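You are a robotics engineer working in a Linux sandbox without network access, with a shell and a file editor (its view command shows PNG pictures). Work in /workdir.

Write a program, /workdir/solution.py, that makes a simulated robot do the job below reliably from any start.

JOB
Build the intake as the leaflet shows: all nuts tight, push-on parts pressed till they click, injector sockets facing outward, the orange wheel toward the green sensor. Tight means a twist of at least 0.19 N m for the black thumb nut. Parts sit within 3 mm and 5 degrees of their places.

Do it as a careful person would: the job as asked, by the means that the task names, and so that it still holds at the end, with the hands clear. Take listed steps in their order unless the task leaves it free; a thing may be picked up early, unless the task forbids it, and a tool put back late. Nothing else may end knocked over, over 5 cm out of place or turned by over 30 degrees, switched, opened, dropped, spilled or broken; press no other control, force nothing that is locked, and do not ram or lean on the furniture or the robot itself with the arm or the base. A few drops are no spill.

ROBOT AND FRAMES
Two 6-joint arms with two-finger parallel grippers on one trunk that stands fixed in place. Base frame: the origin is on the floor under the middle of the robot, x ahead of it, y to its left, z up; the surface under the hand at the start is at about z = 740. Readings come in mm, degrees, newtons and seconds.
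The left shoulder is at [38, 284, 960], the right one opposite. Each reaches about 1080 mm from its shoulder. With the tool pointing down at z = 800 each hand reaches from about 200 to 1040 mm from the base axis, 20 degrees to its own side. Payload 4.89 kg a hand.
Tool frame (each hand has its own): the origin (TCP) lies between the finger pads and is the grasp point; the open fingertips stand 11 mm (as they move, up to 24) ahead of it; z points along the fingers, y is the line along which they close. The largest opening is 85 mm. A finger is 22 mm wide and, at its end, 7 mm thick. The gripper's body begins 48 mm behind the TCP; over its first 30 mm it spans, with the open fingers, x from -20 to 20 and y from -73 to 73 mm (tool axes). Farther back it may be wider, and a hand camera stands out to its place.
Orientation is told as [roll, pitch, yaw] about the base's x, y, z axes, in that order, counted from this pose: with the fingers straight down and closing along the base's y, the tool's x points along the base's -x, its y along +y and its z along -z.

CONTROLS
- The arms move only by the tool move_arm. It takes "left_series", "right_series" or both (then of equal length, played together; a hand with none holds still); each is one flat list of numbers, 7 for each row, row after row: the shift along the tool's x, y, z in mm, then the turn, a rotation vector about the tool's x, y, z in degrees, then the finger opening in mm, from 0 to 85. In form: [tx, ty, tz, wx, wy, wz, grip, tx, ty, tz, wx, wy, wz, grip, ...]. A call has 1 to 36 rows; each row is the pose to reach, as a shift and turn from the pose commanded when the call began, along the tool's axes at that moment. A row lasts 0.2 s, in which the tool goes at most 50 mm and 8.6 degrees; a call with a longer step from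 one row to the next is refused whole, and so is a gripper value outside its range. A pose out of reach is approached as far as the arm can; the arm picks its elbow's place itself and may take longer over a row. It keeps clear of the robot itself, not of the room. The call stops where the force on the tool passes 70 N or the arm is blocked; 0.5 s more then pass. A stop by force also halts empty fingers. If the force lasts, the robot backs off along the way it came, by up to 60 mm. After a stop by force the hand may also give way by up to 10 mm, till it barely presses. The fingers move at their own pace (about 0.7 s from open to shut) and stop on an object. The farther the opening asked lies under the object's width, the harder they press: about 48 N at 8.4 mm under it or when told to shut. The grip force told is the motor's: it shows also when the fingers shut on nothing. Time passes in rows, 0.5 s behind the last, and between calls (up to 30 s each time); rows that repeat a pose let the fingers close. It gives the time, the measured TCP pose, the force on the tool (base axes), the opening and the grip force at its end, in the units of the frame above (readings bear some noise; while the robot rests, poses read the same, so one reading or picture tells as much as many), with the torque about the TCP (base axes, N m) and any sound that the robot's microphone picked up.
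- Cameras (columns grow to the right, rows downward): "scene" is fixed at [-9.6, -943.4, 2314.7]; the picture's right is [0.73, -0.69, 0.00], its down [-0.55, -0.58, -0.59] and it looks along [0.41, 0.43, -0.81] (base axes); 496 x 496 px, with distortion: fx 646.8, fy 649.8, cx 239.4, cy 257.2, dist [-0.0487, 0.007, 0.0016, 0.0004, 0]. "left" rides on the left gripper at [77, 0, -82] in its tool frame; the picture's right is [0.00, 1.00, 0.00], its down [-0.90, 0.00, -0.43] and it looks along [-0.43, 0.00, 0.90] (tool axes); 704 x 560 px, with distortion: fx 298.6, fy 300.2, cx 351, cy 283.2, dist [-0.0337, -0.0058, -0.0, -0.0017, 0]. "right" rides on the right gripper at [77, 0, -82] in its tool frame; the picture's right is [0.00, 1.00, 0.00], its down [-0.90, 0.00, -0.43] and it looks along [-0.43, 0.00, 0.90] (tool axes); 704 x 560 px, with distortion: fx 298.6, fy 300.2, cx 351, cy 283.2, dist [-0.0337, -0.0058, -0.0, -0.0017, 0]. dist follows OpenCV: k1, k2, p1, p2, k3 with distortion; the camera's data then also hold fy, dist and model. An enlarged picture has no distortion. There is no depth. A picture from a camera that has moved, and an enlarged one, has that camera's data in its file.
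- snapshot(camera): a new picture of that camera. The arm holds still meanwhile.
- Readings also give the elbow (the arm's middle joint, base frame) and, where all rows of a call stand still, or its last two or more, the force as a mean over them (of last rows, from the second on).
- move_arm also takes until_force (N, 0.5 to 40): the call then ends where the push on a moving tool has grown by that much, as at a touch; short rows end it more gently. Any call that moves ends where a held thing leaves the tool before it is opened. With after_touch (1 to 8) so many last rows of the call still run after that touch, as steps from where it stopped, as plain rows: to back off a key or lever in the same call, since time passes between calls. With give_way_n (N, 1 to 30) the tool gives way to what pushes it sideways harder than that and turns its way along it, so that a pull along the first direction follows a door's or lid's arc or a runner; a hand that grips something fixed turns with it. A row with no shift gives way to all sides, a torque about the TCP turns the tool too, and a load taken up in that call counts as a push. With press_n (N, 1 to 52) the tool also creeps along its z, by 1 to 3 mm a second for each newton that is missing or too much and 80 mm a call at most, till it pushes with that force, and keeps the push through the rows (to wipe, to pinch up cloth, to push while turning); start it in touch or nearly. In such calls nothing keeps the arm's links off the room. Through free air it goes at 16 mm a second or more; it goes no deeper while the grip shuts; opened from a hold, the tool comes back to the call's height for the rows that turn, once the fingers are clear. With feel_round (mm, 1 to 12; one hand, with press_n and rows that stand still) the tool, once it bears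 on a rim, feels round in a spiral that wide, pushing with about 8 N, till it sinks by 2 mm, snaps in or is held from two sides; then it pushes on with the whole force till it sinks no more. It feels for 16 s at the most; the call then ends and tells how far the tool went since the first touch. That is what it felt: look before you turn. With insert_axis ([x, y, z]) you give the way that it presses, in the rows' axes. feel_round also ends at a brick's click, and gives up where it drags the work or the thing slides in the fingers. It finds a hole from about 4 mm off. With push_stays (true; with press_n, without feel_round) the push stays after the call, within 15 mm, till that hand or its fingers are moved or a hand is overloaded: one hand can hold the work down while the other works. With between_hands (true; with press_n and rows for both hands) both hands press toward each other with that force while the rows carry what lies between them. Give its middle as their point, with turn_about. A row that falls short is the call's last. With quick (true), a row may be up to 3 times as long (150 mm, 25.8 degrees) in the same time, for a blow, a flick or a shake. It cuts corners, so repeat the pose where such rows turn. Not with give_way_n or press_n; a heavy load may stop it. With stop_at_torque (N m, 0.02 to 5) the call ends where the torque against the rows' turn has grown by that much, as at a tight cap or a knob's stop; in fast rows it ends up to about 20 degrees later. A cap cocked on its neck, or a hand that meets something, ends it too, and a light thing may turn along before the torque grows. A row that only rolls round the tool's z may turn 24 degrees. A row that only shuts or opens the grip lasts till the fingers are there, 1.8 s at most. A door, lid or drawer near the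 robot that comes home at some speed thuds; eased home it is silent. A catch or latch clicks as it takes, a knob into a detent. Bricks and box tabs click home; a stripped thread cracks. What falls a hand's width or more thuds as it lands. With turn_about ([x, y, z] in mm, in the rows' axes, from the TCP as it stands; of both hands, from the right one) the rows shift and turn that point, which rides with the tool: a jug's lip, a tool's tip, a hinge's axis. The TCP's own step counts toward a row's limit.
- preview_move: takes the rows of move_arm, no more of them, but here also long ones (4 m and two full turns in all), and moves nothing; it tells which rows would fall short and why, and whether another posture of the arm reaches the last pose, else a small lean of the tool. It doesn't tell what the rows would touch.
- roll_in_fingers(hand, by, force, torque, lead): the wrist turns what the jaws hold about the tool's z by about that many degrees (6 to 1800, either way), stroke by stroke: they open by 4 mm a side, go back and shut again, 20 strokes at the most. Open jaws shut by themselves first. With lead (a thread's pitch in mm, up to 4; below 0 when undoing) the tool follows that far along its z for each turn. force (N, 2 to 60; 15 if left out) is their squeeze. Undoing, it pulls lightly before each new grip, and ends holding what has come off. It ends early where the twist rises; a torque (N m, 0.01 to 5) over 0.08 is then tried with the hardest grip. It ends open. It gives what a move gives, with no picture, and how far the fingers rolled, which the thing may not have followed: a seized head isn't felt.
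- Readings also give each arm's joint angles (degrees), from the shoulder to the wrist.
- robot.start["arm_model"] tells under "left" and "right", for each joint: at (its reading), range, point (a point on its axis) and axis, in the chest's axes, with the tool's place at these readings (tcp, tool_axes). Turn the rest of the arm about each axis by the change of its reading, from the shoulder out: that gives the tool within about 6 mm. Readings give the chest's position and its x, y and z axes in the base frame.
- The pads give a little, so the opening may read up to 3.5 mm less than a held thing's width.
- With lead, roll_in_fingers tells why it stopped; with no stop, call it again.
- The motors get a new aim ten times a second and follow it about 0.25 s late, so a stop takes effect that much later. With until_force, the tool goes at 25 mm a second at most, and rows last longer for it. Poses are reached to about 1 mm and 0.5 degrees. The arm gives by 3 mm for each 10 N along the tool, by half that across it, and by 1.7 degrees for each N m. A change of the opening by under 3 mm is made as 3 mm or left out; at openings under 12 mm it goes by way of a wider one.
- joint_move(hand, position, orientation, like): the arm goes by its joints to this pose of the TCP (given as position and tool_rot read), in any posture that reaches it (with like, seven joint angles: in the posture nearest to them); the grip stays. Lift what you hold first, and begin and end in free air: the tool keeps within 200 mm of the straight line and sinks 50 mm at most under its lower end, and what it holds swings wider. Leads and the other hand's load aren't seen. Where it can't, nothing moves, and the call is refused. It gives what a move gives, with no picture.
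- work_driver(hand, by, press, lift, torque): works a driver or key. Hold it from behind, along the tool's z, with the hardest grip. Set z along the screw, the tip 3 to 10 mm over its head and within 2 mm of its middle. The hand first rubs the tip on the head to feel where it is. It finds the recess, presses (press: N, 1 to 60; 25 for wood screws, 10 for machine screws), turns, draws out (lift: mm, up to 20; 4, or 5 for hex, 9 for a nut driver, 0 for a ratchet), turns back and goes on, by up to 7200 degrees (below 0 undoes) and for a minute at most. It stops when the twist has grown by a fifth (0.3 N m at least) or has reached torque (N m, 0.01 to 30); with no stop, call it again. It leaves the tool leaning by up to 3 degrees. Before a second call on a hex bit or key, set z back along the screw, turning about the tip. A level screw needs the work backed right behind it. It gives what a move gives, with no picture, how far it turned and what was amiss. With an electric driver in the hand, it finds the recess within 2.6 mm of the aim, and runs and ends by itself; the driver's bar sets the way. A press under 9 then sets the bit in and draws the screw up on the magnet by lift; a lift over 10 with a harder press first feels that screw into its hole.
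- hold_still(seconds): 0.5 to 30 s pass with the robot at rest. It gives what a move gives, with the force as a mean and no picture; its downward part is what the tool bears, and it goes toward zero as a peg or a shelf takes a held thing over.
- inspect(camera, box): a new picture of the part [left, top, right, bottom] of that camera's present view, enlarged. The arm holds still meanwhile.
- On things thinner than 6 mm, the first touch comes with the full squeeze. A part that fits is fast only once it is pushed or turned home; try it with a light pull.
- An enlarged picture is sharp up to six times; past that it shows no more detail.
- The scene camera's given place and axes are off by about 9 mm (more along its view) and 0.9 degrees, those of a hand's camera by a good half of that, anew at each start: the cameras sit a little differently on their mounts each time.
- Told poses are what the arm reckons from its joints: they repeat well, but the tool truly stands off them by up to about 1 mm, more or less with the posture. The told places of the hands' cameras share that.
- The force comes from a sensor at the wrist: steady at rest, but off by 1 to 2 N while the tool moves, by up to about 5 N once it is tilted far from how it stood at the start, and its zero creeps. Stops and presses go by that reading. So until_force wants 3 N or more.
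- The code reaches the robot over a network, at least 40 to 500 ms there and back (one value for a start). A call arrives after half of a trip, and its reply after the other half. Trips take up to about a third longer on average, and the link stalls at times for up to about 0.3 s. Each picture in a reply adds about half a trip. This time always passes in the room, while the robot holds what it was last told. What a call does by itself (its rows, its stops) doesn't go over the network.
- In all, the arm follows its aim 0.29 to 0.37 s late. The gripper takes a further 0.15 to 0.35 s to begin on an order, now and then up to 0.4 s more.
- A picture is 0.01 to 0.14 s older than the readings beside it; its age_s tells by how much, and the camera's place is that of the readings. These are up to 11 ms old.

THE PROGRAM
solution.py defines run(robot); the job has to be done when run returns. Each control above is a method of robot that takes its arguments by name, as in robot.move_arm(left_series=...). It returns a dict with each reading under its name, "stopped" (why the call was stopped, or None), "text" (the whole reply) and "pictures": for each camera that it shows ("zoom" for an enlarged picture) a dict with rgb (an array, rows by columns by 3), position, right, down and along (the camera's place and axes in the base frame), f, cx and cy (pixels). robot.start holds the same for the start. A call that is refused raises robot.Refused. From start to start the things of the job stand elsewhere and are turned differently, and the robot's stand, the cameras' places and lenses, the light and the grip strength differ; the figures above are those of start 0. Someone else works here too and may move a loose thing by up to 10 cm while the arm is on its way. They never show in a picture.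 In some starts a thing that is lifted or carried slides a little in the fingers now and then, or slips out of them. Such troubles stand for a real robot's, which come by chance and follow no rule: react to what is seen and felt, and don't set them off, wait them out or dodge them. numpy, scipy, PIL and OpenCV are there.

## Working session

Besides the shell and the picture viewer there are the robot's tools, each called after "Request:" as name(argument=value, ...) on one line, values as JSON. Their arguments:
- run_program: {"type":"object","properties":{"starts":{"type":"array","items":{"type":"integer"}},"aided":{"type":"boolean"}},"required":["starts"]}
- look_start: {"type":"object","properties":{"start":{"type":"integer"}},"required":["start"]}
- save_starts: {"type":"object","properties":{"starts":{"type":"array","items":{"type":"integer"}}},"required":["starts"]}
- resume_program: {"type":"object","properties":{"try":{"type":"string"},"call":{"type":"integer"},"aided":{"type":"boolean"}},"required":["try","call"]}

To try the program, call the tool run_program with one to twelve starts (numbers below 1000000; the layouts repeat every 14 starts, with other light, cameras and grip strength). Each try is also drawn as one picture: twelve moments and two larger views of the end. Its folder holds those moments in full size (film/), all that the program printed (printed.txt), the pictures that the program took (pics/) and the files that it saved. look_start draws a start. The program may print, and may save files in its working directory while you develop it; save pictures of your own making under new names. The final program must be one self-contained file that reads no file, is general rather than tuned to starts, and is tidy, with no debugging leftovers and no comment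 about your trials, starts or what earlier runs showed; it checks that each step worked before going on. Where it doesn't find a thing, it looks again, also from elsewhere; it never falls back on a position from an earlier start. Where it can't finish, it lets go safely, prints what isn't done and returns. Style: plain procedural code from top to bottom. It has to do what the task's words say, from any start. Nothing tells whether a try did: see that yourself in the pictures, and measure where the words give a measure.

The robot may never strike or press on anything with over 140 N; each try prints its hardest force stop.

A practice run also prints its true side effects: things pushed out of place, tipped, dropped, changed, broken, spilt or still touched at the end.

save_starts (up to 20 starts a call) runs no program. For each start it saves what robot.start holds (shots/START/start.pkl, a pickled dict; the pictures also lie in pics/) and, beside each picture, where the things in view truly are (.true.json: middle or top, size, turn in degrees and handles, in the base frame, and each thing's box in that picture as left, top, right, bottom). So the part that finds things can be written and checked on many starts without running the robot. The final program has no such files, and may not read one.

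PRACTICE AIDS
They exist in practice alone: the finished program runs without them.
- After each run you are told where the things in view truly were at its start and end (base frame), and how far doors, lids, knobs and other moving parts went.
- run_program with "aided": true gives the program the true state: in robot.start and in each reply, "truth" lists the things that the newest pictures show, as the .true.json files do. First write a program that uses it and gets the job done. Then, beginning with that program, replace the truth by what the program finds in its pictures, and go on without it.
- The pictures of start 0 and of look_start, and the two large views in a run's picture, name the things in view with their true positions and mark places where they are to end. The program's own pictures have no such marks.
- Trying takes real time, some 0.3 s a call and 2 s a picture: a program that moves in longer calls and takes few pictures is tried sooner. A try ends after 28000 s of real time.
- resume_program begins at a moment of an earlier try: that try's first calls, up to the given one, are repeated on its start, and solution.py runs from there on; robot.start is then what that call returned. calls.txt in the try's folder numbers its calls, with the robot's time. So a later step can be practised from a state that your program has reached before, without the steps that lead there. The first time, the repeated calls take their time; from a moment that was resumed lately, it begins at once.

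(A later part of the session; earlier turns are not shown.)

```bash
cd /workdir && cat src/50_planning.py src/55_looking.py
```

```text
# ---------------------------------------------------------------- room to move

MAP_CORNER, MAP_SIZE = np.array([250, -950]), np.array([1200, 1900])
# From easy to tight: the fingers' gap beside the part, the margin to other things, and the cost of it.
ROOMS = ((6, 4, 0), (4, 2.5, 1), (2.5, 1.2, 3))


def footprint(thing):
    """The heights of a thing's top over the cells of the map that it covers."""
    if not np.array_equal(thing.get('drawn'), thing['pose']):
        thing['drawn'], thing['patches'] = thing['pose'], []
        for piece in model(thing['kind'])['solids']:
            corners = apply(thing['pose'], np.vstack(piece['rings']))[:, :2] - MAP_CORNER
            low, high = (np.clip(c, 0, MAP_SIZE).astype(int) for c in (corners.min(0), corners.max(0) + 2))
            x, y = np.arange(low[0], high[0])[:, None] + MAP_CORNER[0], np.arange(low[1], high[1]) + MAP_CORNER[1]
            normals = piece['normals'] @ thing['pose'][:3, :3].T
            bottom, top = np.zeros(high - low), np.full(high - low, 2000.0)
            for (a, b, c), offset in zip(normals, piece['offsets'] + normals @ thing['pose'][:3, 3]):
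                height = (offset - a * x - b * y) / (c or 1e-9)
                bottom, top = (np.maximum(bottom, height), top) if c < 0 else (bottom, np.minimum(top, height))
            thing['patches'].append((tuple(map(slice, low, high)), np.where(top >= bottom, top, 0).astype(np.int16)))
    return thing['patches']


def height_map(without=None):
    heights = np.zeros(MAP_SIZE, np.int16)
    for thing in world['things']:
        if thing is not without and not thing.get('hand'):
            for cells, tops in footprint(thing):
                heights[cells] = np.maximum(heights[cells], tops)
    return heights


def widened(heights, margin):
    size = 2 * round(margin) + 1
    shape = cv2.getStructuringElement(cv2.MORPH_ELLIPSE if margin < 5 else cv2.MORPH_RECT, (size, size))
    return cv2.dilate(heights, shape) + np.int16(margin + 1)


def clear_of(heights, points, floor=1.3):
    """Whether each point lies over the map and over the table."""
    x, y = (np.clip(points[..., k] - MAP_CORNER[k] + 0.5, 0, MAP_SIZE[k] - 1).astype(int) for k in (0, 1))
    return (points[..., 2] > heights[x, y]) & (points[..., 2] > TABLE + floor)


@functools.lru_cache(None)
def hand_points(opening):
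    """Points on the hand; the farther from the fingertips, the more they stand out."""
    pads, pieces = pad_pieces(opening), gripper_pieces(opening)
    cloud = [edge_samples(pads, 4)[:, 0], *(ring for piece in pads for ring in piece['rings'])]
    for solids, step, margin in ((pieces[len(pads):], 7, 0.5), (WRIST_PIECES, 13, 5)):
        points, normals, _ = surface_samples(solids, step)
        cloud += [points + margin * normals, edge_samples(solids, 2 * step)[:, 0]]
    return np.vstack(cloud)


def room_at(T, width, maps):
    """The easiest of the ROOMS in which the fingers can come down round a part and shut; None if none."""
    if clear_of(maps[-1], apply(T, hand_points(round(width)))).all():
        for room, heights in zip(ROOMS, maps):
            points = hand_points(min(85, round(width + 2 * room[0])))
            if all(clear_of(heights, apply(P, points)).all() for P in (T, backed_off(T, 20))):
                return room
    return None


def backed_off(T, distance):
    """The pose from which the fingers come down: as straight above as the plane of their pads allows."""
    return shifted(T, distance * unit(Z - T[..., :3, 1] * T[..., 2:3, 1]))


def way_is_clear(hand, poses, heights, tall):
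    """Whether the arm, the hand and what it holds can pass through the poses."""
    poses = np.concatenate([line(A, B, 12) for A, B in zip(poses, poses[1:])])
    joints = joints_for(hand, poses)
    balls = arm_at(hand, joints)[1]
    if not in_range(joints, 5).all() or not clear_of(tall, balls[:, :9]).all():
        return False
    if arm_gap(balls, arm_balls(other(hand), other(hand)['aim'])).min() < 10:
        return False
    points = hand_points(round(min(85, hand['opening'])))
    if hand['held']:
        skin = model(hand['held']['kind'])['skin']
        points = np.vstack([points, apply(hand['hold'], skin[::1 + len(skin) // 500])])
    return clear_of(heights, apply(poses, points), 8).all()


def way_up(hand, T, height):
    """The corners of a way up from a pose; at the end of the arm's reach it slants towards the shoulder."""
    inward = unit((hand['shoulder'] - T[:3, 3]) * [1, 1, 0])
    for early, late in ((0, 0), (0, 0.3), (0, 0.6), (0.3, 0.6)):
        first = shifted(T, min(height, 30) * (Z + early * inward))
        top = shifted(first, max(height - 30, 0) * (Z + late * inward))
        if in_range(joints_for(hand, np.array([first, top])), 2 + 10 * early).all():
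            return [T, first, top]
    return None


def plan_way(hand, goal):
    """Rows that lead to a pose, over all that stands between."""
    plain = height_map()
    heights, tall = widened(plain, 12), widened(plain, 65)
    rises = []
    for T in (hand['aim'], goal):
        ways = filter(None, (way_up(hand, T, height) for height in (0, 20, 45, 75, 110, 150, 200, 260)))
        rises.append([way for way in ways if way_is_clear(hand, [way[-1]] * 2, heights, tall)])
    ends = sorted(itertools.product(*rises), key=lambda pair: pair[0][-1][2, 3] + pair[1][-1][2, 3])
    inner = shifted(between(hand['aim'], goal, 0.5), 0)
    inner[:3, 3] = 520, inner[1, 3], TABLE + 330
    for through in ([], [inner]):
        for up, down in ends:
            stations = [up[-1], *through, down[-1]]
            across = [T for A, B in zip(stations, stations[1:]) for T in joint_way(hand, A, B, 20 if hand['held'] else 35)]
            if in_range(joints_for(hand, np.array(stations)), 5).all() and way_is_clear(hand, [up[-1]] + across, heights, tall):
                rows = [[T for A, B in zip(way, way[1:]) if not np.allclose(A, B) for T in line(A, B, 20)]
                        for way in (up, down[::-1])]
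                return rows[0] + across + rows[1]
    return None


# ---------------------------------------------------------------- holds and routes

def pinch(at, width, spins_of_fingers, tilts, bites, cost=0, axes=np.eye(3)):
    """Holds whose pads meet at a point. `bites` tells how far the fingertips reach past it."""
    at = np.array([0, 0, at] if np.isscalar(at) else at, float)
    turns = pairs(turn(np.array(spins_of_fingers)[:, None] * Z), turn(np.array(tilts)[:, None] * Y))
    return [(pose(at, axes) @ turns @ pose(R=DOWN) @ pose((bite - fingertip(width)) * Z), width, cost + 0.7 * i)
            for i, bite in enumerate(bites)]


def around(middles, spread, step):
    return [middle + offset for middle in middles for offset in np.arange(-spread, spread + 0.1, step)]


ANY_SPIN, ALONG_X, ALONG_Y = range(0, 360, 15), (90, 270), (0, 180)
STEEP, ANY_TILT, SIDEWAYS = around([0], 30, 7.5), around([0], 135, 7.5), around([-90, 90], 40, 10)
ENDS = rot(90 * X)
PINCHES = {
    'injector': pinch(31, 17, around(ALONG_Y, 15, 7.5), STEEP, (7, 4))
    + pinch(9, 17, np.arange(0, 360, 7.5), SIDEWAYS, (5.5, 3.5)) + pinch(12, 17, np.arange(0, 360, 7.5), SIDEWAYS, (5.5, 3.5), 0.3)
    + pinch((-5.2, 0, 31.5), 27.3, around(ALONG_X, 7.5, 7.5), SIDEWAYS, (5, 3), 1)
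    + pinch(52, 10, np.arange(0, 360, 7.5), SIDEWAYS, (4,), 2) + pinch(26, 52, ALONG_Y, ANY_SPIN, (5, 3), 2, ENDS),
    'rail': [hold for y in (0, -20, 20) for hold in pinch((0, y, 18), 19, ALONG_X, ANY_TILT, (7, 2), abs(y) / 10)],
    'cover': pinch(53, 40, ANY_SPIN, STEEP, (4.5, 3, 1.5)),
    'nut': pinch(9.6, 23.2, ANY_SPIN, ANY_TILT + [-4.5, -3.5, -2.5, 2.5, 3.5, 4.5], (5.5, 3, 1))
    + pinch(7.5, 15, ALONG_Y, ANY_SPIN, (7,), 2, ENDS),
    'blue trumpet': pinch(53, 50, ANY_SPIN, ANY_TILT, (12, 7)) + pinch(9.5, 42, ANY_SPIN, SIDEWAYS, (10,), 1),
    'silver trumpet': pinch(35, 50, ANY_SPIN, ANY_TILT, (11, 7)) + pinch(9.5, 42, ANY_SPIN, SIDEWAYS, (10,), 1),
    'green sensor': pinch(16, 18, ANY_SPIN, ANY_TILT, (6, 4)) + pinch(4, 19, ANY_SPIN, SIDEWAYS, (6, 4), 1.5)
    + pinch(13, 26, ALONG_Y, ANY_SPIN, (7,), 2, ENDS),
    'grey sensor': pinch(9.5, 20, ALONG_X, ANY_TILT, (5.5, 3.5)) + pinch(9.5, 28, ALONG_Y, ANY_TILT, (5.5, 3.5))
    + pinch(12.5, 25, ALONG_Y, ANY_SPIN, (4,), 2, ENDS),
    'restrictor': pinch(50, 47, ANY_SPIN, ANY_TILT, (11, 7)) + pinch(8, 49, ANY_SPIN, SIDEWAYS, (11,), 1)
    + pinch(31, 62, ALONG_Y, ANY_SPIN, (10,), 2, ENDS),
    'throttle': pinch(17, 48.6, ANY_SPIN, ANY_TILT, (9, 4)) + pinch(32, 39.6, ANY_SPIN, STEEP, (4.5,), 2),
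    'filter': pinch(50, 48, ANY_SPIN, ANY_TILT, (10, 5)) + pinch(13, 57.2, ANY_SPIN, SIDEWAYS, (8,), 1),
}


@functools.lru_cache(None)
def holds(kind):
    """The tool poses in a part's frame at which only the pads touch it, their widths and their costs."""
    m, kept = model(kind), []
    points = np.vstack([m['skin'][::1 + len(m['skin']) // 1500], m['corners']])
    for poses, width, cost in PINCHES[kind]:
        tip = fingertip(width)
        for G in poses:
            x, y, z = apply(inv(G), points).T
            beside = (z < tip) & (abs(x) < np.interp(tip - z, (0, 3.7, 30, 36), (7.3, 11.3, 11.3, 20)))
            if not (beside & (abs(y) < width / 2 + 35) & ((abs(y) > width / 2 + 1) | (z < -45))).any():
                kept.append((G, width, cost))
    return tuple(map(np.array, zip(*kept)))


def stance_cost(hand, T, rise=30):
    """How awkward tool poses are for an arm; infinite where it cannot take them and rise from them."""
    joints = joints_for(hand, T)
    fine = in_range(joints) & in_range(joints_for(hand, shifted(T, rise * Z)))
    cost = (joints[..., 5] / 130) ** 4 + (18 / joints[..., 2].clip(8)) ** 2 + ((joints[..., 4] - 90) / 65) ** 4
    return np.where(fine, cost + norm(T[..., :3, 3] - hand['shoulder'], axis=-1) / 400, np.inf)


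def lean(T):
    return angle(T[..., :3, 2], -Z)


def picks(hand, kind, P, maps):
    """The holds by which a hand can take a part from a pose, as (cost, hold, room), the cheapest first."""
    grips, widths, costs = holds(kind)
    T = P @ grips
    cost = costs + stance_cost(hand, T) + (lean(T) / 30) ** 2 + (T[:, 2, 1] / 0.15) ** 2
    rooms = [(i, room_at(T[i], widths[i], maps)) for i in np.flatnonzero((cost < np.inf) & (lean(T) < 63) & (abs(T[:, 2, 1]) < 0.4))]
    return sorted([(cost[i] + room[2], i, room) for i, room in rooms if room], key=lambda pick: pick[0])


def carry(hand, kind, options, goals, maps, most_lean):
    """The cheapest of the picks and goal poses that go together, as a leg of a route; None if none."""
    grips, widths, _ = holds(kind)
    if not options:
        return None
    T = pairs(goals, grips[[i for _, i, _ in options]])
    upright = np.flatnonzero(lean(T) < most_lean)
    cost = np.array([pick[0] for pick in options])[upright % len(options)]
    cost += stance_cost(hand, T[upright]) + (lean(T[upright]) / (most_lean / 2.5)) ** 2
    best = dict(cost=np.inf)
    for k in np.argsort(cost)[:150]:
        if cost[k] >= best['cost']:
            break
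        _, i, pick_room = options[upright[k] % len(options)]
        room = room_at(T[upright[k]], widths[i], maps)
        if room and cost[k] + room[2] / 2 < best['cost']:
            best = dict(cost=cost[k] + room[2] / 2, hand=hand, hold=grips[i], width=widths[i], pick_room=pick_room,
                        goal=goals[upright[k] // len(options)], room=room)
    return best if 'hand' in best else None


def hands_apart(A, width_a, B, width_b):
    """Whether two hands can hold the same part, the second coming in with its fingers open."""
    solids = gripper_pieces(round(width_a + 8)) + gripper_pieces(round(width_a)) + WRIST_PIECES
    return all(depth_in(solids, apply(inv(A) @ B, hand_points(round(width_b + gap)))).max() < -1.8 for gap in (0, 11))


def meeting(giver, A, B):
    """A pose in the air at which two hands can hold a part by the holds A and B; None if none."""
    turns = pairs(np.concatenate([[np.eye(4)], pairs(spins(45), turn(30 * X))]), spins(15))
    poses = pairs(pose([[x, y, TABLE + 230] for x in (520, 620) for y in (-80, 0, 80)]), turns)
    cost = 1 - poses[:, 2, 2]
    for hand, G in ((giver, A), (other(giver), B)):
        cost = cost + stance_cost(hand, poses @ G) + stance_cost(hand, poses @ G @ pose(-110 * Z)) + (lean(poses @ G) / 90) ** 4
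    heights = widened(height_map(), 20)
    for i in np.argsort(cost)[:40]:
        if cost[i] < np.inf and arm_gap(arm_balls(giver, poses[i] @ A), arm_balls(other(giver), poses[i] @ B), 8) > 35:
            if all(clear_of(heights, apply(poses[i] @ G, hand_points(30))).all() for G in (A, B)):
                return poses[i]
    return None


def hand_over_leg(giver, kind, options, goals, maps, most_lean):
    """A leg on which the other hand takes the part over and brings it to the goal; None if none."""
    grips, widths, costs = holds(kind)
    from_above = [(costs[i], i, ROOMS[0]) for i in np.flatnonzero(lean(grips) < most_lean)]
    for _ in range(6):
        second = carry(other(giver), kind, from_above, goals, maps, most_lean)
        if not second:
            break
        for cost, i, room in [pick for pick in options if grips[pick[1]][2, 3] < 30][:25]:
            if hands_apart(grips[i], widths[i], second['hold'], second['width']):
                if meeting(giver, grips[i], second['hold']) is not None:
                    return dict(cost=cost + second['cost'], hand=giver, hold=grips[i], width=widths[i], pick_room=room,
                                second=second)
        from_above = [pick for pick in from_above if not np.array_equal(grips[pick[1]], second['hold'])]
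    return None


def free_spots(heights, count):
    """Roomy places on the table, within easy reach."""
    free = cv2.distanceTransform((heights == 0).astype(np.uint8), cv2.DIST_L2, 3)
    places = places_on_table(20)
    places = places[on_table(places, 55)]
    room = free[tuple((places[:, :2] - MAP_CORNER).astype(int).T)]
    far = np.max([norm((places - hand['shoulder'])[:, :2], axis=1) for hand in world['hands']], axis=0)
    merit, spots = np.minimum(room, 90) - np.maximum(far - 820, 0) / 8, []
    while len(spots) < count and merit.max() > -np.inf:
        spots.append((places[merit.argmax()], room[merit.argmax()]))
        merit[norm(places - spots[-1][0], axis=1) < 90] = -np.inf
    return spots


def resting_goals(kind, heights):
    """Sets of poses in which a part can be put down on the way, upright ones first."""
    m = model(kind)
    rests = m['rests'][:2] if kind == 'injector' else sorted(m['rests'], key=lambda rest: -rest[2, 2])
    spots = [spot for spot, room in free_spots(heights, 6) if room > min(m['radius'], 60) + 10]
    for rest in rests:
        for spot in spots if rest[2, 2] > -0.9 else []:
            poses = pose(spot) @ spins(15) @ rest
            poses = poses[clear_of(heights, apply(poses, m['spots']) + 2 * Z, 0).all(1)]
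            yield from [poses] if kind in ROUND and rest[2, 2] > 0.9 else np.array_split(poses, 6)


def plan_route(thing, seats, most_lean):
    """The first leg of the shortest route of a part to one of its seat poses; None if none."""
    kind, heights = thing['kind'], height_map(thing)
    maps = [widened(heights, room[1]) for room in ROOMS]
    queue, seen = [(thing['pose'], None)], []
    while queue and len(seen) < 40:
        P, first = queue.pop(0)
        options = [(hand, picks(hand, kind, P, maps)) for hand in world['hands']]
        legs = [carry(hand, kind, found, seats, maps, most_lean) for hand, found in options]
        if kind == 'injector' and not any(legs):
            legs = [hand_over_leg(hand, kind, found, seats, maps, most_lean) for hand, found in options if found]
        if any(legs):
            return first or dict(min(filter(None, legs), key=lambda leg: leg['cost']), last=True)
        stops = []
        for goals in resting_goals(kind, heights):
            legs = [carry(hand, kind, found, goals, maps, 63) for hand, found in options if len(goals)]
            stops += [min(filter(None, legs), key=lambda leg: leg['cost'])] if any(legs) else []
        for leg in sorted(stops, key=lambda leg: leg['cost'] - 10 * leg['goal'][2, 2])[:10]:
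            if not any(same_pose(kind, leg['goal'], T, 30, 30) for T in seen):
                seen.append(leg['goal'])
                queue.append((leg['goal'], first or dict(leg, last=False)))
    return None
# ---------------------------------------------------------------- looking around

def travel(hand, goal):
    rows = plan_way(hand, goal)
    if rows is None:
        raise Trouble(f'the {hand["name"]} arm has no free way')
    glide(hand, rows)


def park(hand):
    goal = pose([440, 560 * hand['side'], TABLE + 330], DOWN)
    if norm((goal - hand['aim'])[:3, 3]) > 20:
        travel(hand, goal)


def take_view(hand, point=None, radius=0):
    """A picture from a hand's camera: all of it, or enlarged round a point."""
    if point is None:
        picture = world['robot'].snapshot(camera=hand['name'])['pictures'][hand['name']]
    else:
        lens, (x, y, z) = hand['lens'], apply(inv(hand['tool'] @ hand['mount']), point)
        size = np.array(lens['rgb'].shape[1::-1])
        half = size / size[1] * np.clip(lens['f'] * radius / max(z, 1), size[1] / 12, size[1] / 2)
        middle = np.clip(lens['f'] * np.array([x, y]) / max(z, 1) + [lens['cx'], lens['cy']], half, size - half)
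        box = [int(v) for v in (*(middle - half), *(middle + half))]
        picture = world['robot'].inspect(camera=hand['name'], box=box)['pictures']['zoom']
    view, second = make_view(picture, hand), other(hand)
    view['grippers'] = [(gripper_pieces(round(min(85, hand['opening']))), view['tool']),
                        (gripper_pieces(round(min(85, second['opening']))) + WRIST_PIECES, second['tool'])]
    return view


def calibrate(hand):
    """Find the camera's true place on the hand, at a narrow and at a wide opening of the fingers."""
    for _ in range(3):
        hand['mount'], qualities = CAMERA, []
        for opening, give, count in ((20, 4.5, 20000), (85, 0.4, 0)):
            set_grip(hand, opening)
            view = take_view(hand, apply(hand['tool'], 5 * Z), 50)
            hand['mount'], quality = camera_mount(dict(view, grippers=[]), min(85, hand['opening']), give, count)
            qualities.append(quality)
        if min(qualities) > 0.62:
            break
        move_straight(hand, shifted(hand['aim'], 40 * X))


def others(thing):
    return [t for t in world['things'] if t is not thing and not t.get('hand')]


def go_and_see(hands, points, distance, near=None, earlier=()):
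    """Bring a camera to where it has the points in plain sight, and give its hand.

    If it can, it stays `near` a tool pose, or looks from another side than the `earlier` views did.
    """
    middle = points.mean(0)
    turns = pairs(np.concatenate([[np.eye(4)], pairs(spins(45), turn([[20, 0, 0], [35, 0, 0]]))]), spins(30) @ pose(R=DOWN))
    rays = apply(CAMERA, distance * unit([[0, 0, 1], [0, -0.4, 1]]))
    poses = pose(middle) @ pairs(turns, pose(-rays))
    sights = (poses @ CAMERA)[:, :3, 3] - middle
    cost = 3 + ((angle(sights, Z) - 55 * bool(earlier)) / 25) ** 2 + (lean(poses) / 30) ** 2
    for view in earlier:
        cost += 10 * (angle(sights, view['camera'][:3, 3] - middle) < 45)
    if near is not None:
        close = np.array([shifted(near @ pose(-back * Z), up * Z) for back in (55, 85) for up in (10, 40)])
        cost = np.r_[np.arange(4) / 4, cost + norm(rotvec(inv(near) @ poses), axis=1) / 60]
        poses = np.concatenate([close, poses])
    heights, choices = widened(height_map(), 12), []
    for hand in hands:
        costs = cost + stance_cost(hand, poses, 0)
        free = [i for i in np.argsort(costs)[:150] if costs[i] < np.inf
                and clear_of(heights, apply(poses[i], hand_points(round(hand['grip']))), 8).all()]
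        for i in free[:25]:
            eye = (poses[i] @ CAMERA)[:3, 3]
            covered = np.any([hidden(model(t['kind'])['solids'], apply(inv(t['pose']), points), apply(inv(t['pose']), eye))
                              for t in others(None) if norm(centre_of(t) - middle) > 8] + [points[:, 2] < 0], axis=0)
            choices.append((costs[i] + 15 * covered.mean(), hand, poses[i]))
    for _, hand, T in sorted(choices, key=lambda choice: choice[0])[:8]:
        park(other(hand))
        rows = plan_way(hand, T)
        if rows:
            glide(hand, rows)
            return hand
    return None


def overview():
    """Pictures of the whole table from above."""
    views = []
    for hand in world['hands']:
        park(other(hand))
        set_grip(hand, 85)
        for x, y in ((520, 130), (780, 130), (800, 480), (520, 480)):
            travel(hand, pose([x, y * hand['side'], TABLE + 310], DOWN))
            views.append(take_view(hand))
    return views


def views_of(places, distance=230):
    views = []
    for place in places:
        hand = go_and_see(world['hands'], place + np.array([[0, -40, 0], [0, 0, 0], [0, 40, 0]]), distance)
        views += [take_view(hand)] if hand else []
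    return views


def missing(kind):
    return KIT[kind] - sum(thing['kind'] == kind for thing in world['things'])


def add_things(kinds, views, rests=slice(None)):
    """Search the views for the things of these kinds that are still missing."""
    for kind in filter(missing, kinds):
        for merit, T in search(kind, views, others(None), model(kind)['rests'][rests], 3 * missing(kind) + 2):
            if missing(kind) and merit > LEAST_MERIT.get(kind, 0.8) and overlap(kind, T, others(None)) < 5:
                if not any(same_pose(kind, T, t['pose'], 16, 181) for t in world['things'] if t['kind'] == kind):
                    world['things'].append(dict(kind=kind, pose=T, loose=kind != 'base'))


def thing_of(kind):
    return next((thing for thing in world['things'] if thing['kind'] == kind), None)


def survey():
    """Find the table and all that lies on it; what the base hides is seen from behind it."""
    views = overview()
    world['table'] = find_table(views)
    add_things(list(KIT)[:5], views, slice(1))
    base = thing_of('base')
    if not base:
        raise Trouble('the base is not to be seen')
    views += views_of(apply(base['pose'], [[65, y, 5] for y in (140, 0, -140)]))
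    base['pose'] = fit_resting('base', base['pose'], nearest_views(views, 'base', base['pose'], 4), others(base), 3)[0]
    for kind in KIT:
        add_things([kind], views, slice({'injector': 6, 'grey sensor': 2}.get(kind, 1)))
    add_things(KIT, views)


def look_for(kind):
    """Search again for a missing part: where it was last, all over the table, then closer and from other sides."""
    (x0, y0), (x1, y1) = world['table']
    last = [world['last seen'].pop(kind)] if kind in world['last seen'] else []
    rounds = [[np.r_[place[:2], TABLE]] for place in last] + [None]
    rounds += [[np.array([x, y, TABLE]) for y in np.linspace(y0 + 150, y1 - 150, 5)] for x in (x0 + 480, x0 + 290, x0 + 100)]
    wanted = missing(kind)
    for places in rounds:
        add_things([kind], overview() if places is None else views_of(places, 280))
        if missing(kind) < wanted:
            break


def forget(thing):
    world['things'] = [t for t in world['things'] if t is not thing]
    world['last seen'][thing['kind']] = centre_of(thing)


def find_again(thing, views, reach):
    """Search for a thing near the place where it was. Gives by how much its pose beats other ones; 0 if not found."""
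    kind, found = thing['kind'], search_near(thing, views, others(thing), reach)
    if not found or found[0][0] < LEAST_MERIT.get(kind, 0.8):
        return 0
    best, thing['pose'] = found[0]
    return best - max([0] + [merit for merit, T in found if not same_pose(kind, T, thing['pose'], 5, 20)]) + 1e-6


def note_changes(view):
    """Follow the loose things that are no longer where a picture should show them."""
    for thing in [t for t in others(None) if t['loose'] and t['kind'] != 'leaflet']:
        image = unexplained(view, others(thing))
        seen = np.mean(lookup(view, image, apply(thing['pose'], model(thing['kind'])['spots'])) != UNSEEN)
        if seen > 0.8 and norm(centre_of(thing) - view['camera'][:3, 3]) < 380:
            poses = shifted(thing['pose'], np.array(list(itertools.product((-3, 0, 3), (-3, 0, 3), (0,)))))
            if colour_scores(thing['kind'], poses, [view], [image]).max() < 0.05 and not find_again(thing, [view], 130):
                forget(thing)


def examine(thing, hands, near=None):
    """Go and measure a loose thing from close by; from more sides while it is in doubt how it lies."""
    kind, m, views = thing['kind'], model(thing['kind']), []
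    for looks in range(1, 5):
        before = centre_of(thing)
        hand = go_and_see(hands, apply(thing['pose'], m['spots'][:30]), 150 + m['radius'] / 2, near, views)
        if not hand:
            break
        wide, near = take_view(hand), None
        note_changes(wide)
        if not any(t is thing for t in world['things']):
            raise Trouble(f'the {kind} is gone')
        if norm(centre_of(thing) - before) > 25:
            views = []
            continue
        views += [take_view(hand, centre_of(thing), m['radius'] + 22), wide][:1 + (m['radius'] > 60)]
        margin = find_again(thing, views, 18)
        if margin > 0.15 or margin and looks >= 3:
            thing['pose'] = fit_resting(kind, thing['pose'], views, others(thing), 1)[0]
            return
        if not margin:
            views = []
            if not find_again(thing, [wide], 130):
                break
    forget(thing)
    raise Trouble(f'the {kind} is not where it seemed to be')
```

```bash
cd /workdir && cat dev/hooks.py dev/x1.py build.sh dev/step.sh dev/rep.py
```

```text
# ================= DEV HOOKS
import time as _time, pickle as _pk, os as _os, traceback as _tb, resource as _rs
np.set_printoptions(precision=1, suppress=True, linewidth=200)
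_LIMIT = 3000
_D = dict(n=0, clock=0, depth=0, step=0, stack=[], nv=0)
_LOG = open('log.txt', 'w'); _VF = open('views.pkl', 'wb')
def _log(*a): print('%4d %6.1f' % (_D['n'], _D['clock']), ' ' * _D['depth'], *a, file=_LOG, flush=True)
class _Rob:
    def __init__(s, r): s.r = r; s.start = r.start; s.Refused = r.Refused
    def __getattr__(s, name):
        def f(**k):
            try: r = getattr(s.r, name)(**k)
            except Exception as e: _log('REFUSED', name, e); raise
            _D['n'] += 1; _D['clock'] = r.get('clock', _D['clock'])
            ex = {a: b for a, b in r.items() if not a.startswith(('left', 'right', 'chest', 'stopped in', 'taken')) and 'times; it' not in a and a not in ('text', 'clock', 'truth', 'pictures') and b is not None}
            if 'press' in _D['stack']: ex.pop('heard', 0)
            if ex and not (len(ex) == 1 and 'until_force' in k and 'changed by as much' in str(ex.get('stopped'))): _log('REPLY', name, ex)
            _D['reply'] = r
            if _D['clock'] > _LIMIT: raise SystemError('time')
            if 'press' in _D['stack'] or 'start_thread' in _D['stack'] or name == 'roll_in_fingers':
                h = _D['hand']; n = h['name']; T = pose(r[n + '_position'], Rotation.from_euler('xyz', r[n + '_tool_rot'], degrees=True).as_matrix() @ DOWN) @ h['hold']
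                d = (T - _D['seat'])[:3, 3] if 'press' not in _D['stack'] else np.array(r[n + '_position']) - _D['home'][:3, 3]; F = r[n + '_contact_force']
                if 'press' in _D['stack']: _D.setdefault('tr', []).append(('%.1f/%.0f' % (d[2], F[2])) + ('!' + r['heard'] if r.get('heard') else '')); _D['lat'] = max(_D.get('lat', (0,)), (norm(F[:2]), str(d[:2]), str(np.array(F[:2]))))
                else: _log('  .', d, 'F', np.array(F), 'M', r[n + '_moment'], 'w', r[n + '_gripper_width'])
            return r
        return f
_grip = set_grip
def set_grip(hand, o):
    _grip(hand, o)
    if 'grasp' in _D['stack']: _log('grip', o, '->', hand['opening'], 'force', _D['reply'][hand['name'] + '_grip_force'])
def _brief(x):
    if isinstance(x, dict): return x.get('name') or (x.get('kind') and '%s%s' % (x['kind'], centre_of(x).round())) or ('hold' in x and 'leg[%s w%.0f %s last=%s%s cost%.1f]' % (x['hand']['name'], x['width'], x['pick_room'], x.get('last'), ' H' * ('second' in x), x['cost'])) or 'dict'
    if isinstance(x, np.ndarray): return str(x[:3, 3]) + 'l%.0f' % lean(x) if x.shape == (4, 4) else str(x) if x.size < 4 else 'arr'
    if isinstance(x, (list, tuple)): return '(' + ','.join(map(_brief, x)) + ')' if len(x) < 4 else 'n%d' % len(x)
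    return '%.2f' % x if isinstance(x, float) else str(x)[:30]
def _wrap(name):
    g = globals()[name]
    def f(*a, **k):
        _log(name, *map(_brief, a)); _D['depth'] += 1; _D['stack'].append(name)
        if name == 'line_up': _D['hand'] = a[0]
        if name == 'press': _D['home'] = a[1]
        try:
            r = g(*a, **k)
            if name == 'line_up': _D['seat'] = r
            if name == 'press': _log('PRESS', ' '.join(_D.pop('tr', [])), 'lat', *_D.pop('lat', (0,))[1:])
            if r is not None and name not in ('look_at_held', 'overview', 'views_of', 'go_and_see', 'line_up', 'insert'): _log('->', _brief(r))
            return r
        except Trouble as e:
            if not getattr(e, 'seen', 0): e.seen = 1; _log('TROUBLE', e)
            raise
        finally: _D['depth'] -= 1; _D['stack'].pop()
    globals()[name] = f
for _n in 'calibrate survey look_for forget find_again examine grasp put_down hand_over line_up press press_on_top start_thread tighten insert check_seated lay_aside route_for look_at_held'.split():
    if _n in globals(): _wrap(_n)
for _n in globals().get('_MORE', '').split(): _wrap(_n)
def _things(): return [{k: v for k, v in t.items() if k not in ('patches', 'drawn')} for t in world['things']]
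_take = take_view
def take_view(hand, *a, **k):
    v = _take(hand, *a, **k); v['id'] = _D['n']; o = other(hand)
    _pk.dump(dict(id=v['id'], rgb=cv2.imencode('.jpg', v['rgb'], [1, 93, cv2.IMWRITE_JPEG_SAMPLING_FACTOR, cv2.IMWRITE_JPEG_SAMPLING_FACTOR_444])[1], f=v['f'], centre=v['centre'], camera=v['camera'], tool=v['tool'], opening=hand['opening'], other=(o['opening'], o['tool']),
                  things=_things(), stack=list(_D['stack']), hold=hand.get('hold'), held=hand['held'] and hand['held']['kind'], table=world.get('table'), wood=world['wood'], truth=_D['reply'].get('truth'), step=_D['step']), _VF); _VF.flush()
    return v
_fit = fit_edges
def fit_edges(m, expected, views, give, *a, **k):
    T, q = _fit(m, expected, views, give, *a, **k); top = _D['stack'][-1] if _D['stack'] else ''
    if top not in ('survey', 'find_again', 'look_for') and '_search' not in _D['stack'] and views:
        kind = next((n for n in PIECES if model(n)['edges'] is m['edges']), 'pads'); R = views[0]['tool'][:3, :3] if top in ('look_at_held', 'hand_over') else np.eye(3)
        _log('fit', kind, 'v', [v.get('id') for v in views], 'q%.2f' % q, (apply(T, m['centre']) - apply(expected, m['centre'])) @ R, rotvec(T @ inv(expected)) @ R)
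        _pk.dump(dict(fit=kind, ids=[v.get('id') for v in views], T=T, expected=expected, q=q, top=top, give=give), _VF)
    return T, q
_search = ranked
def ranked(kind, *a, **k):
    _D['stack'].append('_search')
    try: r = _search(kind, *a, **k)
    finally: _D['stack'].pop()
    _log('search', kind, [v.get('id') for v in a[1]][-3:], len(r), ' '.join('%.2f@%.0f,%.0f/%.0f' % (x[0], *apply(x[1], model(kind)['centre'])[:2], angle(x[1][:3, 2], Z)) for x in r[:5])); return r
_do = do_step
def do_step(*a):
    i = _D['step'] = STEPS.index(a); _log('=== STEP', i, a[0], 'cpu %.0f' % _time.process_time())
    if not _os.path.exists('ck%d.pkl' % i):
        _pk.dump(dict(n=_D['n'], things=_things(), table=world['table'], wood=world['wood'], hands=[{k: v for k, v in h.items() if k not in ('lens',)} | dict(lens={k: (v if k != 'rgb' else np.zeros(v.shape[:2] + (0,))) for k, v in h['lens'].items()}) for h in world['hands']]), open('ck%d.pkl' % i, 'wb'))
    if i > _STOP: raise SystemError('stop')
    return _do(*a)
_keep = keep_trying
def keep_trying(action, *a):
    ok = _keep(action, *a)
    if not ok: _log('FAILED', a); print('FAILED', a)
    return ok or action is do_step
_run = run
def run(robot):
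    global set_up, get_ready
    rob = _Rob(robot); steps = list(STEPS)
    if _RESUME:
        c = _pk.load(open('/workdir/runs/%s/ck%d.pkl' % _RESUME, 'rb')); _D['n'] = c['n']
        def set_up(r): world.update({'robot': r, 'last seen': {}, 'clicks': 0}, **{k: c[k] for k in ('things', 'table', 'wood', 'hands')}); STEPS[:] = steps[_RESUME[1]:]
        def get_ready(): STEPS[:] = steps
    try: _run(rob)
    except SystemError: pass
    except Exception: _log(_tb.format_exc()); print(_tb.format_exc()[-700:])
    _log('END cpu %.0f rss %d' % (_time.process_time(), _rs.getrusage(0).ru_maxrss / 1024))
# experiment: no nuts; top presses on rail/trumpet/cover; a twisted injector; weak held press
_keepsteps=[0,1,2,3,4,7,11,14,15,16,17,18]
STEPS[:]=[STEPS[i] for i in _keepsteps]
_ins=insert
def insert(hand,support,place,gap):
    kind=hand['held']['kind']; thing=hand['held']
    if kind in('injector','throttle') and _D['step'] in (1,10):
        return _ins(hand,support,place@turn(9*Z),gap)@turn(-9*Z)
    seat=_ins(hand,support,place,gap)
    if kind in('rail','silver trumpet','cover'):
        PUSH_ON[kind]={'rail':(27,0),'silver trumpet':(36,40),'cover':(58,30)}[kind]; press_on_top(hand,thing,seat); del PUSH_ON[kind]
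    return seat
_pr=press
def press(hand,home,force):
    return _pr(hand,home,8 if force==42 and _D['step'] in (2,7,8,9,11) and world['robot'].start['left_position'][0]!=0 and _WEAK else force)
_su=set_up
def set_up(r):
    global _WEAK
    _su(r); _WEAK=True
#!/bin/bash
# usage: build.sh final | build.sh [stop_after_step] [run_folder step]
cd /workdir
python - "$@" <<'P'
import sys,glob,pickle,os
s='\n\n'.join(open(f).read() for f in sorted(glob.glob('src/*.py'))); a=sys.argv[1:]
if a[:1]!=['final']:
    res=(a[1],int(a[2])) if len(a)>2 else None
    s+='\n_STOP=%s; _RESUME=%r\n'%(a[0] if a else 99,res)+open('dev/hooks.py').read()+(open(os.environ['X']).read() if os.environ.get('X') else '')
    if res: print('resume at call',pickle.load(open('runs/%s/ck%d.pkl'%res,'rb'))['n'])
open('solution.py','w').write(s); compile(s,'s','exec'); print(s.count('\n'),'lines')
P
#!/bin/bash
# step.sh run step [maxlines]
awk -v s="=== STEP $2 " 'index($0,"=== STEP")>0{p=index($0,s)>0} p' /workdir/runs/$1*/log.txt | grep -v "find_again\|-> [0-9.]*$\|look_at_held" | sed 's/  */ /g; s/ arr$//' | cut -c1-${4:-170} | head -${3:-60}
# rep.py run_prefix [level] : short report of runs
import sys,glob,re
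for f in sorted(sum([glob.glob('/workdir/runs/%s*/log.txt'%p) for p in sys.argv[1].split(',')],[])):
    print('#####',f.split('/')[-2]); pat=sys.argv[2] if len(sys.argv)>2 else 'TROUBLE|FAILED|REFUSED|END|Error|thud|crack|forget'
    step=''
    for l in open(f):
        m=re.search(r'=== STEP (\d+ \w+)',l)
        if m: step=m.group(1)
        if re.search(pat,l): print('[%s]'%step,re.sub(r'\s+',' ',l.strip())[:260])
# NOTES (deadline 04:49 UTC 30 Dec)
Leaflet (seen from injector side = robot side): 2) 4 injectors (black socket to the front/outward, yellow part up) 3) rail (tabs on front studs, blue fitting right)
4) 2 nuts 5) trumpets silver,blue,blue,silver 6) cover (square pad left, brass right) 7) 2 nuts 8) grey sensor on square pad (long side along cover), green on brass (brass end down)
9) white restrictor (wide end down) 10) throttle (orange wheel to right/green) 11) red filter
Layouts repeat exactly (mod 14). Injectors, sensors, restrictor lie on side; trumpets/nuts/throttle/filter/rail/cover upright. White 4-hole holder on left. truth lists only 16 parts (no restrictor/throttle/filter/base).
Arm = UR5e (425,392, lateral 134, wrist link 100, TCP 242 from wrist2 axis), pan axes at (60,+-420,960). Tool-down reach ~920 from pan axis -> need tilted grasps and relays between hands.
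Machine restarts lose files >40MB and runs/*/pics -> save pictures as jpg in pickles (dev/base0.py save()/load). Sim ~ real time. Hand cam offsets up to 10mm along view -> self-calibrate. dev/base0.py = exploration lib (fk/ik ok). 
```

```bash
cd /workdir && dev/step.sh 016_start32 1 70 200 | tail -42; echo ------; dev/step.sh 016_start23 1 80 200 | tail -40
```

```text
 74 181.0 === STEP 1 injector cpu 59
 74 181.0 route_for injector[462. 289. 751.]
 74 181.0 -> leg[left w17 (6, 4, 0) last=True H cost4.1]
 74 181.0 route_for injector[900. 270. 750.]
 74 181.0 -> leg[left w17 (6, 4, 0) last=True H cost4.4]
 74 181.0 route_for injector[838. 456. 749.]
 74 181.0 -> leg[left w17 (6, 4, 0) last=True H cost4.2]
 75 183.4 examine injector[462. 289. 751.] (left) [476.5 303.4 768.4]l8
 80 193.6 search injector [80] 4 1.53@464,290/90 1.47@464,290/89 1.45@463,290/89 1.21@463,290/90
 80 193.6 fit injector v [80] q0.90 [-0. -0. -0.] [-0.2 -0.1 0. ]
 80 193.6 fit injector v [80] q0.90 [ 0. -0. -0.] [-0.1 -0.1 -0. ]
 80 193.6 route_for injector[464. 290. 748.]
 80 193.6 -> leg[left w17 (6, 4, 0) last=True H cost3.3]
 81 196.8 grasp left injector[464. 290. 748.] [476.9 302.3 766.8]l2 17.00
 83 201.4 grip 0 -> 16.8 force 60.8
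 84 203.0 hand_over left leg[right w17 (6, 4, 0) last=None cost2.0]
 86 207.3 fit injector v [86] q0.86 [-0.8 -0. -0.3] [0. 0.2 0.6]
 86 207.3 fit injector v [86] q0.87 [-0.9 -0. -0.2] [0.1 0. 0.6]
 90 216.0 fit injector v [90] q0.81 [-0.4 0.3 0.2] [ 0.3 -0.4 1.1]
 91 217.5 grasp right injector[513. 67. 991.] [ 502.1 64. 1011. ]l30 17.00
 93 222.3 grip 0 -> 16.8 force 60.3
 96 230.4 insert right base[723. -20. 786.] [-78. 32. 16.]l180 6
 96 230.4 line_up right base[723. -20. 786.] [-78. 32. 16.]l180 True
 98 235.8 fit injector v [98] q0.78 [-0.1 -0. 0.3] [-0.1 -0. 0. ]
 98 235.8 fit injector v [98] q0.80 [-0.6 -0. 0.8] [-0.2 0.2 -0.1]
 99 235.8 fit base v [99, 98] q0.54 [ 0.3 0.1 -0.3] [ 0. -0. -0.2]
 99 235.8 press right [679.2 12. 803.7]l0 42
 107 246.8 PRESS 14.0/1 1.3/2 1.3/5 1.2/11 1.2/15 1.1/20 0.3/22!snap 0.3/3 lat [ 0.1 -0. ] [-1.6 -2. ]
 109 250.6 check_seated right injector[675. 11. 782.] [679.7 12. 755.8]l180 6
 110 250.6 fit injector v [110] q0.80 [-0.1 -1.2 0.1] [ 0.5 -0.3 9.8]
 111 252.1 grasp right injector[674. 11. 782.] [679.2 12. 803.7]l0 17.30
 113 256.7 grip 0 -> 16.8 force 60.8
 117 262.5 fit injector v [117] q0.81 [-0.1 -0.8 0.4] [ 0.5 -0.3 9.4]
 118 264.2 grasp right injector[674. 11. 782.] [679.4 12.5 803.2]l1 17.30
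 120 268.8 grip 0 -> 16.8 force 60.5
 124 274.9 fit injector v [124] q0.80 [-0. -0.9 0.4] [ 0.4 -0.3 9.2]
 125 276.6 grasp right injector[675. 11. 782.] [680. 12.7 803.2]l1 17.30
 127 281.2 grip 0 -> 16.8 force 61.1
 131 287.2 fit injector v [131] q0.81 [-0.2 -1. 0.5] [ 0.3 -0.2 9.1]
------
 74 189.5 -> leg[left w17 (6, 4, 0) last=True H cost4.0]
 74 189.5 route_for injector[729. 503. 749.]
 74 189.5 -> leg[left w17 (6, 4, 0) last=True H cost4.3]
 74 189.5 route_for injector[789. 233. 749.]
 74 189.5 -> leg[left w17 (6, 4, 0) last=True H cost4.6]
 75 192.1 examine injector[622. 526. 748.] (left) [624.6 544. 766.8]l3
 80 204.8 search injector [80] 7 1.51@625,527/89 1.50@625,527/90 1.49@625,527/90 1.10@624,525/72 0.95@622,520/92
 80 204.8 fit injector v [80] q0.80 [ 0. 0. -0.] [-0.1 -0.5 -0. ]
 80 204.8 fit injector v [80] q0.81 [ 0. 0. -0.] [-0.1 -0.4 0. ]
 80 204.8 route_for injector[625. 527. 748.]
 80 204.8 -> leg[left w17 (6, 4, 0) last=True H cost4.0]
 81 208.4 grasp left injector[625. 527. 748.] [626.9 545. 766.8]l1 17.00
 83 212.8 grip 0 -> 16.8 force 46.7
 84 214.4 hand_over left leg[right w17 (6, 4, 0) last=None cost2.4]
 87 221.9 fit injector v [87] q0.84 [-0.4 0.2 -0. ] [ 0. 0.1 -0.7]
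 87 221.9 fit injector v [87] q0.84 [-0.5 0.2 0. ] [ 0. 0. -0.7]
 91 231.6 fit injector v [91] q0.89 [ 0.3 0.9 -0. ] [ 0.5 0.4 -0.5]
 92 233.4 grasp right injector[507. 75. 993.] [ 494.8 79.9 1010.7]l31 17.00
 94 238.3 grip 0 -> 16.8 force 46.7
 97 246.8 insert right base[818. 30. 787.] [-78. 32. 16.]l180 6
 97 246.8 line_up right base[818. 30. 787.] [-78. 32. 16.]l180 True
 99 252.1 fit injector v [99] q0.77 [-0.1 0.1 0.3] [-0.2 0. -0.3]
 99 252.1 fit injector v [99] q0.80 [-0.5 0.3 0.9] [-0.5 0.3 -0.5]
 100 252.1 fit base v [100, 99] q0.53 [ 3.2 -0.2 -1.5] [ 0.1 0.2 -0.3]
 102 254.5 fit injector v [102] q0.76 [-0.1 0.1 0.2] [-0.2 -0. -0.2]
 102 254.5 fit injector v [102] q0.79 [-0.7 0.2 0.9] [-0.5 0.1 -0.3]
 103 254.5 fit base v [103, 102] q0.56 [ 3.4 0. -1.3] [ 0.1 0.3 -0.3]
 103 254.5 press right [778.6 62.2 803.2]l0 42
 113 268.8 PRESS 14.1/1 8.0/-0 5.7/0 2.4/0 1.6/3 1.6/6 1.5/11 1.4/14 0.4/19!snap 0.4/3 lat [ 0.6 -0.1] [-0.5 -1. ]
 115 272.7 check_seated right injector[774. 62. 782.] [778.4 62.4 755.3]l180 6
 116 272.7 fit injector v [116] q0.90 [ 0.1 -0.9 0.7] [0.2 0.3 8.3]
 117 274.5 grasp right injector[774. 61. 782.] [778.6 62.2 803.2]l0 17.30
 119 279.2 grip 0 -> 16.8 force 46.8
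 123 285.2 fit injector v [123] q0.92 [-0.1 -0.6 0.8] [0.4 0.2 8. ]
 124 287.2 grasp right injector[773. 62. 782.] [778.1 62.3 802.3]l0 17.30
 126 291.8 grip 0 -> 16.8 force 47.0
 130 297.6 fit injector v [130] q0.91 [ 0.1 -0.5 0.9] [0.4 0.1 7.7]
 131 299.6 grasp right injector[774. 62. 782.] [778.4 62.4 801.5]l1 17.30
 133 304.2 grip 0 -> 16.8 force 46.8
 137 310.5 fit injector v [137] q0.89 [-0. -0.5 0.7] [0.4 0.2 7.7]
```

```bash
cd /workdir && dev/step.sh 016_start23 9 40 200; echo; grep -n "" runs/016_start23/calls.txt | sed -n '660,676p' | cut -c1-300; ls runs/016_start23 runs/016_start23/film
```

```text
 657 1211.3 === STEP 9 restrictor cpu 162
 657 1211.3 route_for restrictor[ 625. -430. 764.]
 657 1211.3 -> leg[right w47 (6, 4, 0) last=False cost8.6]
 658 1214.6 REPLY move_arm {'stops so far': '1, the hardest at 71 N'}
 658 1214.6 examine restrictor[ 625. -430. 764.] (right) [ 636. -455.1 769.3]l55
 659 1219.4 REPLY move_arm {'stops so far': '1, the hardest at 71 N'}
 661 1219.4 search restrictor [661] 5 1.47@631,-428/92 1.46@631,-428/92 1.45@631,-428/92 0.82@631,-425/91 0.65@637,-437/0
 661 1219.4 fit restrictor v [661] q0.72 [-0.1 0.2 0. ] [ 0.2 0.1 -0. ]
 661 1219.4 fit restrictor v [661] q0.72 [ 0. -0. 0.] [0.1 0. 0. ]
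 661 1219.4 route_for restrictor[ 631. -428. 764.]
 661 1219.4 -> leg[right w47 (6, 4, 0) last=False cost8.7]
 662 1223.2 REPLY move_arm {'stops so far': '1, the hardest at 71 N'}
 662 1223.2 grasp right restrictor[ 631. -428. 764.] [ 641.6 -453.3 769.3]l55 47
 663 1225.3 REPLY move_arm {'stops so far': '1, the hardest at 71 N'}
 664 1227.6 REPLY move_arm {'stops so far': '1, the hardest at 71 N'}
 664 1227.6 grip 0 -> 46.9 force 46.5
 665 1229.3 REPLY move_arm {'stops so far': '1, the hardest at 71 N'}
 665 1229.3 put_down right [ 605. -275. 740.]l180 6
 666 1235.1 REPLY move_arm {'stops so far': '1, the hardest at 71 N'}
 667 1236.6 REPLY move_arm {'stops so far': '1, the hardest at 71 N'}
 668 1236.6 fit restrictor v [668] q0.78 [-1.7 0.1 -1.1] [ 0.1 0.2 -0. ]
 668 1236.6 fit restrictor v [668] q0.78 [-1.7 0.1 -1.1] [ 0.1 0.1 -0. ]
 669 1238.5 REPLY move_arm {'stops so far': '1, the hardest at 71 N'}
 670 1239.7 REPLY move_arm {'stopped': "stopped in row 2 (right hand): the force on the tool changed by as much as was asked; the commanded pose now lies on the row's line, as far along as the tool go
 671 1242.2 REPLY move_arm {'heard': 'thud, thud', 'stops so far': '1, the hardest at 71 N'}
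 672 1243.9 REPLY move_arm {'stops so far': '1, the hardest at 71 N'}
 672 1243.9 route_for restrictor[ 605. -275. 771.]
 672 1243.9 -> leg[right w47 (6, 4, 0) last=True cost5.4]
 673 1246.0 REPLY move_arm {'stops so far': '1, the hardest at 71 N'}
 673 1246.0 examine restrictor[ 605. -275. 771.] (right) [ 603.9 -275.4 800.3]l8
 674 1248.6 REPLY move_arm {'stops so far': '1, the hardest at 71 N'}
 675 1248.6 search restrictor [675] 2 0.25@653,-274/90 -0.14@614,-280/0
 675 1248.6 forget restrictor[ 605. -275. 771.]
 675 1248.6 TROUBLE the restrictor is gone
 675 1248.6 === STEP 9 restrictor cpu 165
 675 1248.6 look_for restrictor
 676 1252.8 REPLY move_arm {'stops so far': '1, the hardest at 71 N'}
 677 1252.8 search restrictor [677] 1 0.43@658,-263/0
 678 1256.4 REPLY move_arm {'stops so far': '1, the hardest at 71 N'}
 679 1258.9 REPLY move_arm {'stops so far': '1, the hardest at 71 N'}

660:660 1219.7 s snapshot
661:661 1220.1 s inspect
662:662 1223.2 s move_arm
663:663 1225.3 s move_arm
664:664 1227.6 s move_arm
665:665 1229.3 s move_arm
666:666 1235.1 s move_arm
667:667 1236.6 s move_arm
668:668 1236.8 s inspect
669:669 1238.5 s move_arm
670:670 1239.7 s move_arm
671:671 1242.2 s move_arm
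672:672 1243.9 s move_arm
673:673 1246.0 s move_arm
674:674 1248.6 s move_arm
675:675 1248.9 s snapshot
676:676 1252.8 s move_arm
runs/016_start23:
calls.txt
ck0.pkl
ck1.pkl
ck10.pkl
ck11.pkl
ck2.pkl
ck3.pkl
ck4.pkl
ck5.pkl
ck6.pkl
ck7.pkl
ck8.pkl
ck9.pkl
film
film.png
log.txt
pics
printed.txt
solution.py
views.pkl

runs/016_start23/film:
00_0s.png
01_60s.png
02_163s.png
03_260s.png
04_400s.png
05_618s.png
06_941s.png
07_1164s.png
08_1449s.png
09_1789s.png
10_2333s.png
11_2869s.png
```

```bash
cd /workdir && cat dev/sv.py; python dev/sv.py 016_start23 660r 668 675r 677r
```

```text
# usage: sv.py run id... : show views with the fits / known things drawn
exec(open('/workdir/dev/lib.py').read())
def stream(run):
    f=open(glob.glob('/workdir/runs/%s*/views.pkl'%run)[0],'rb'); V={}; F=[]
    while True:
        try: r=pickle.load(f)
        except Exception: break
        if 'fit' in r: F.append(r)
        else: V[r['id']]=r
    return V,F
def getview(V,i):
    v=dict(V[i]); v['rgb']=cv2.imdecode(v['rgb'],1); world['wood']=v['wood']; world['table']=v['table']; world['things']=v['things']
    v['grippers']=[(gripper_pieces(round(min(85,v['opening']))),v['tool']),(gripper_pieces(round(min(85,v['other'][0])))+WRIST_PIECES,v['other'][1])]
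    return v
if __name__=='__main__':
    V,F=stream(sys.argv[1]); ims=[]
    for a in sys.argv[2:]:
        i=int(a.rstrip('rk')); v=getview(V,i); im=bright(v['rgb'],.7)
        if a[-1]=='k': im=overlay(v,[t for t in v['things'] if not t.get('hand')])
        elif a[-1]!='r':
            for f in F:
                if i in f['ids'] and f['fit']!='pads': last=f; draw(im,v,model(f['fit']),f['T'],r=9)
        cv2.putText(im,a,(5,20),0,.7,(255,0,255),2); s=min(1,560/im.shape[1]) if len(sys.argv)>4 else 1
        ims.append(cv2.resize(im,None,fx=s,fy=s,interpolation=cv2.INTER_AREA))
    sheet(ims,min(3,len(ims)) if len(ims)!=4 else 2)
```

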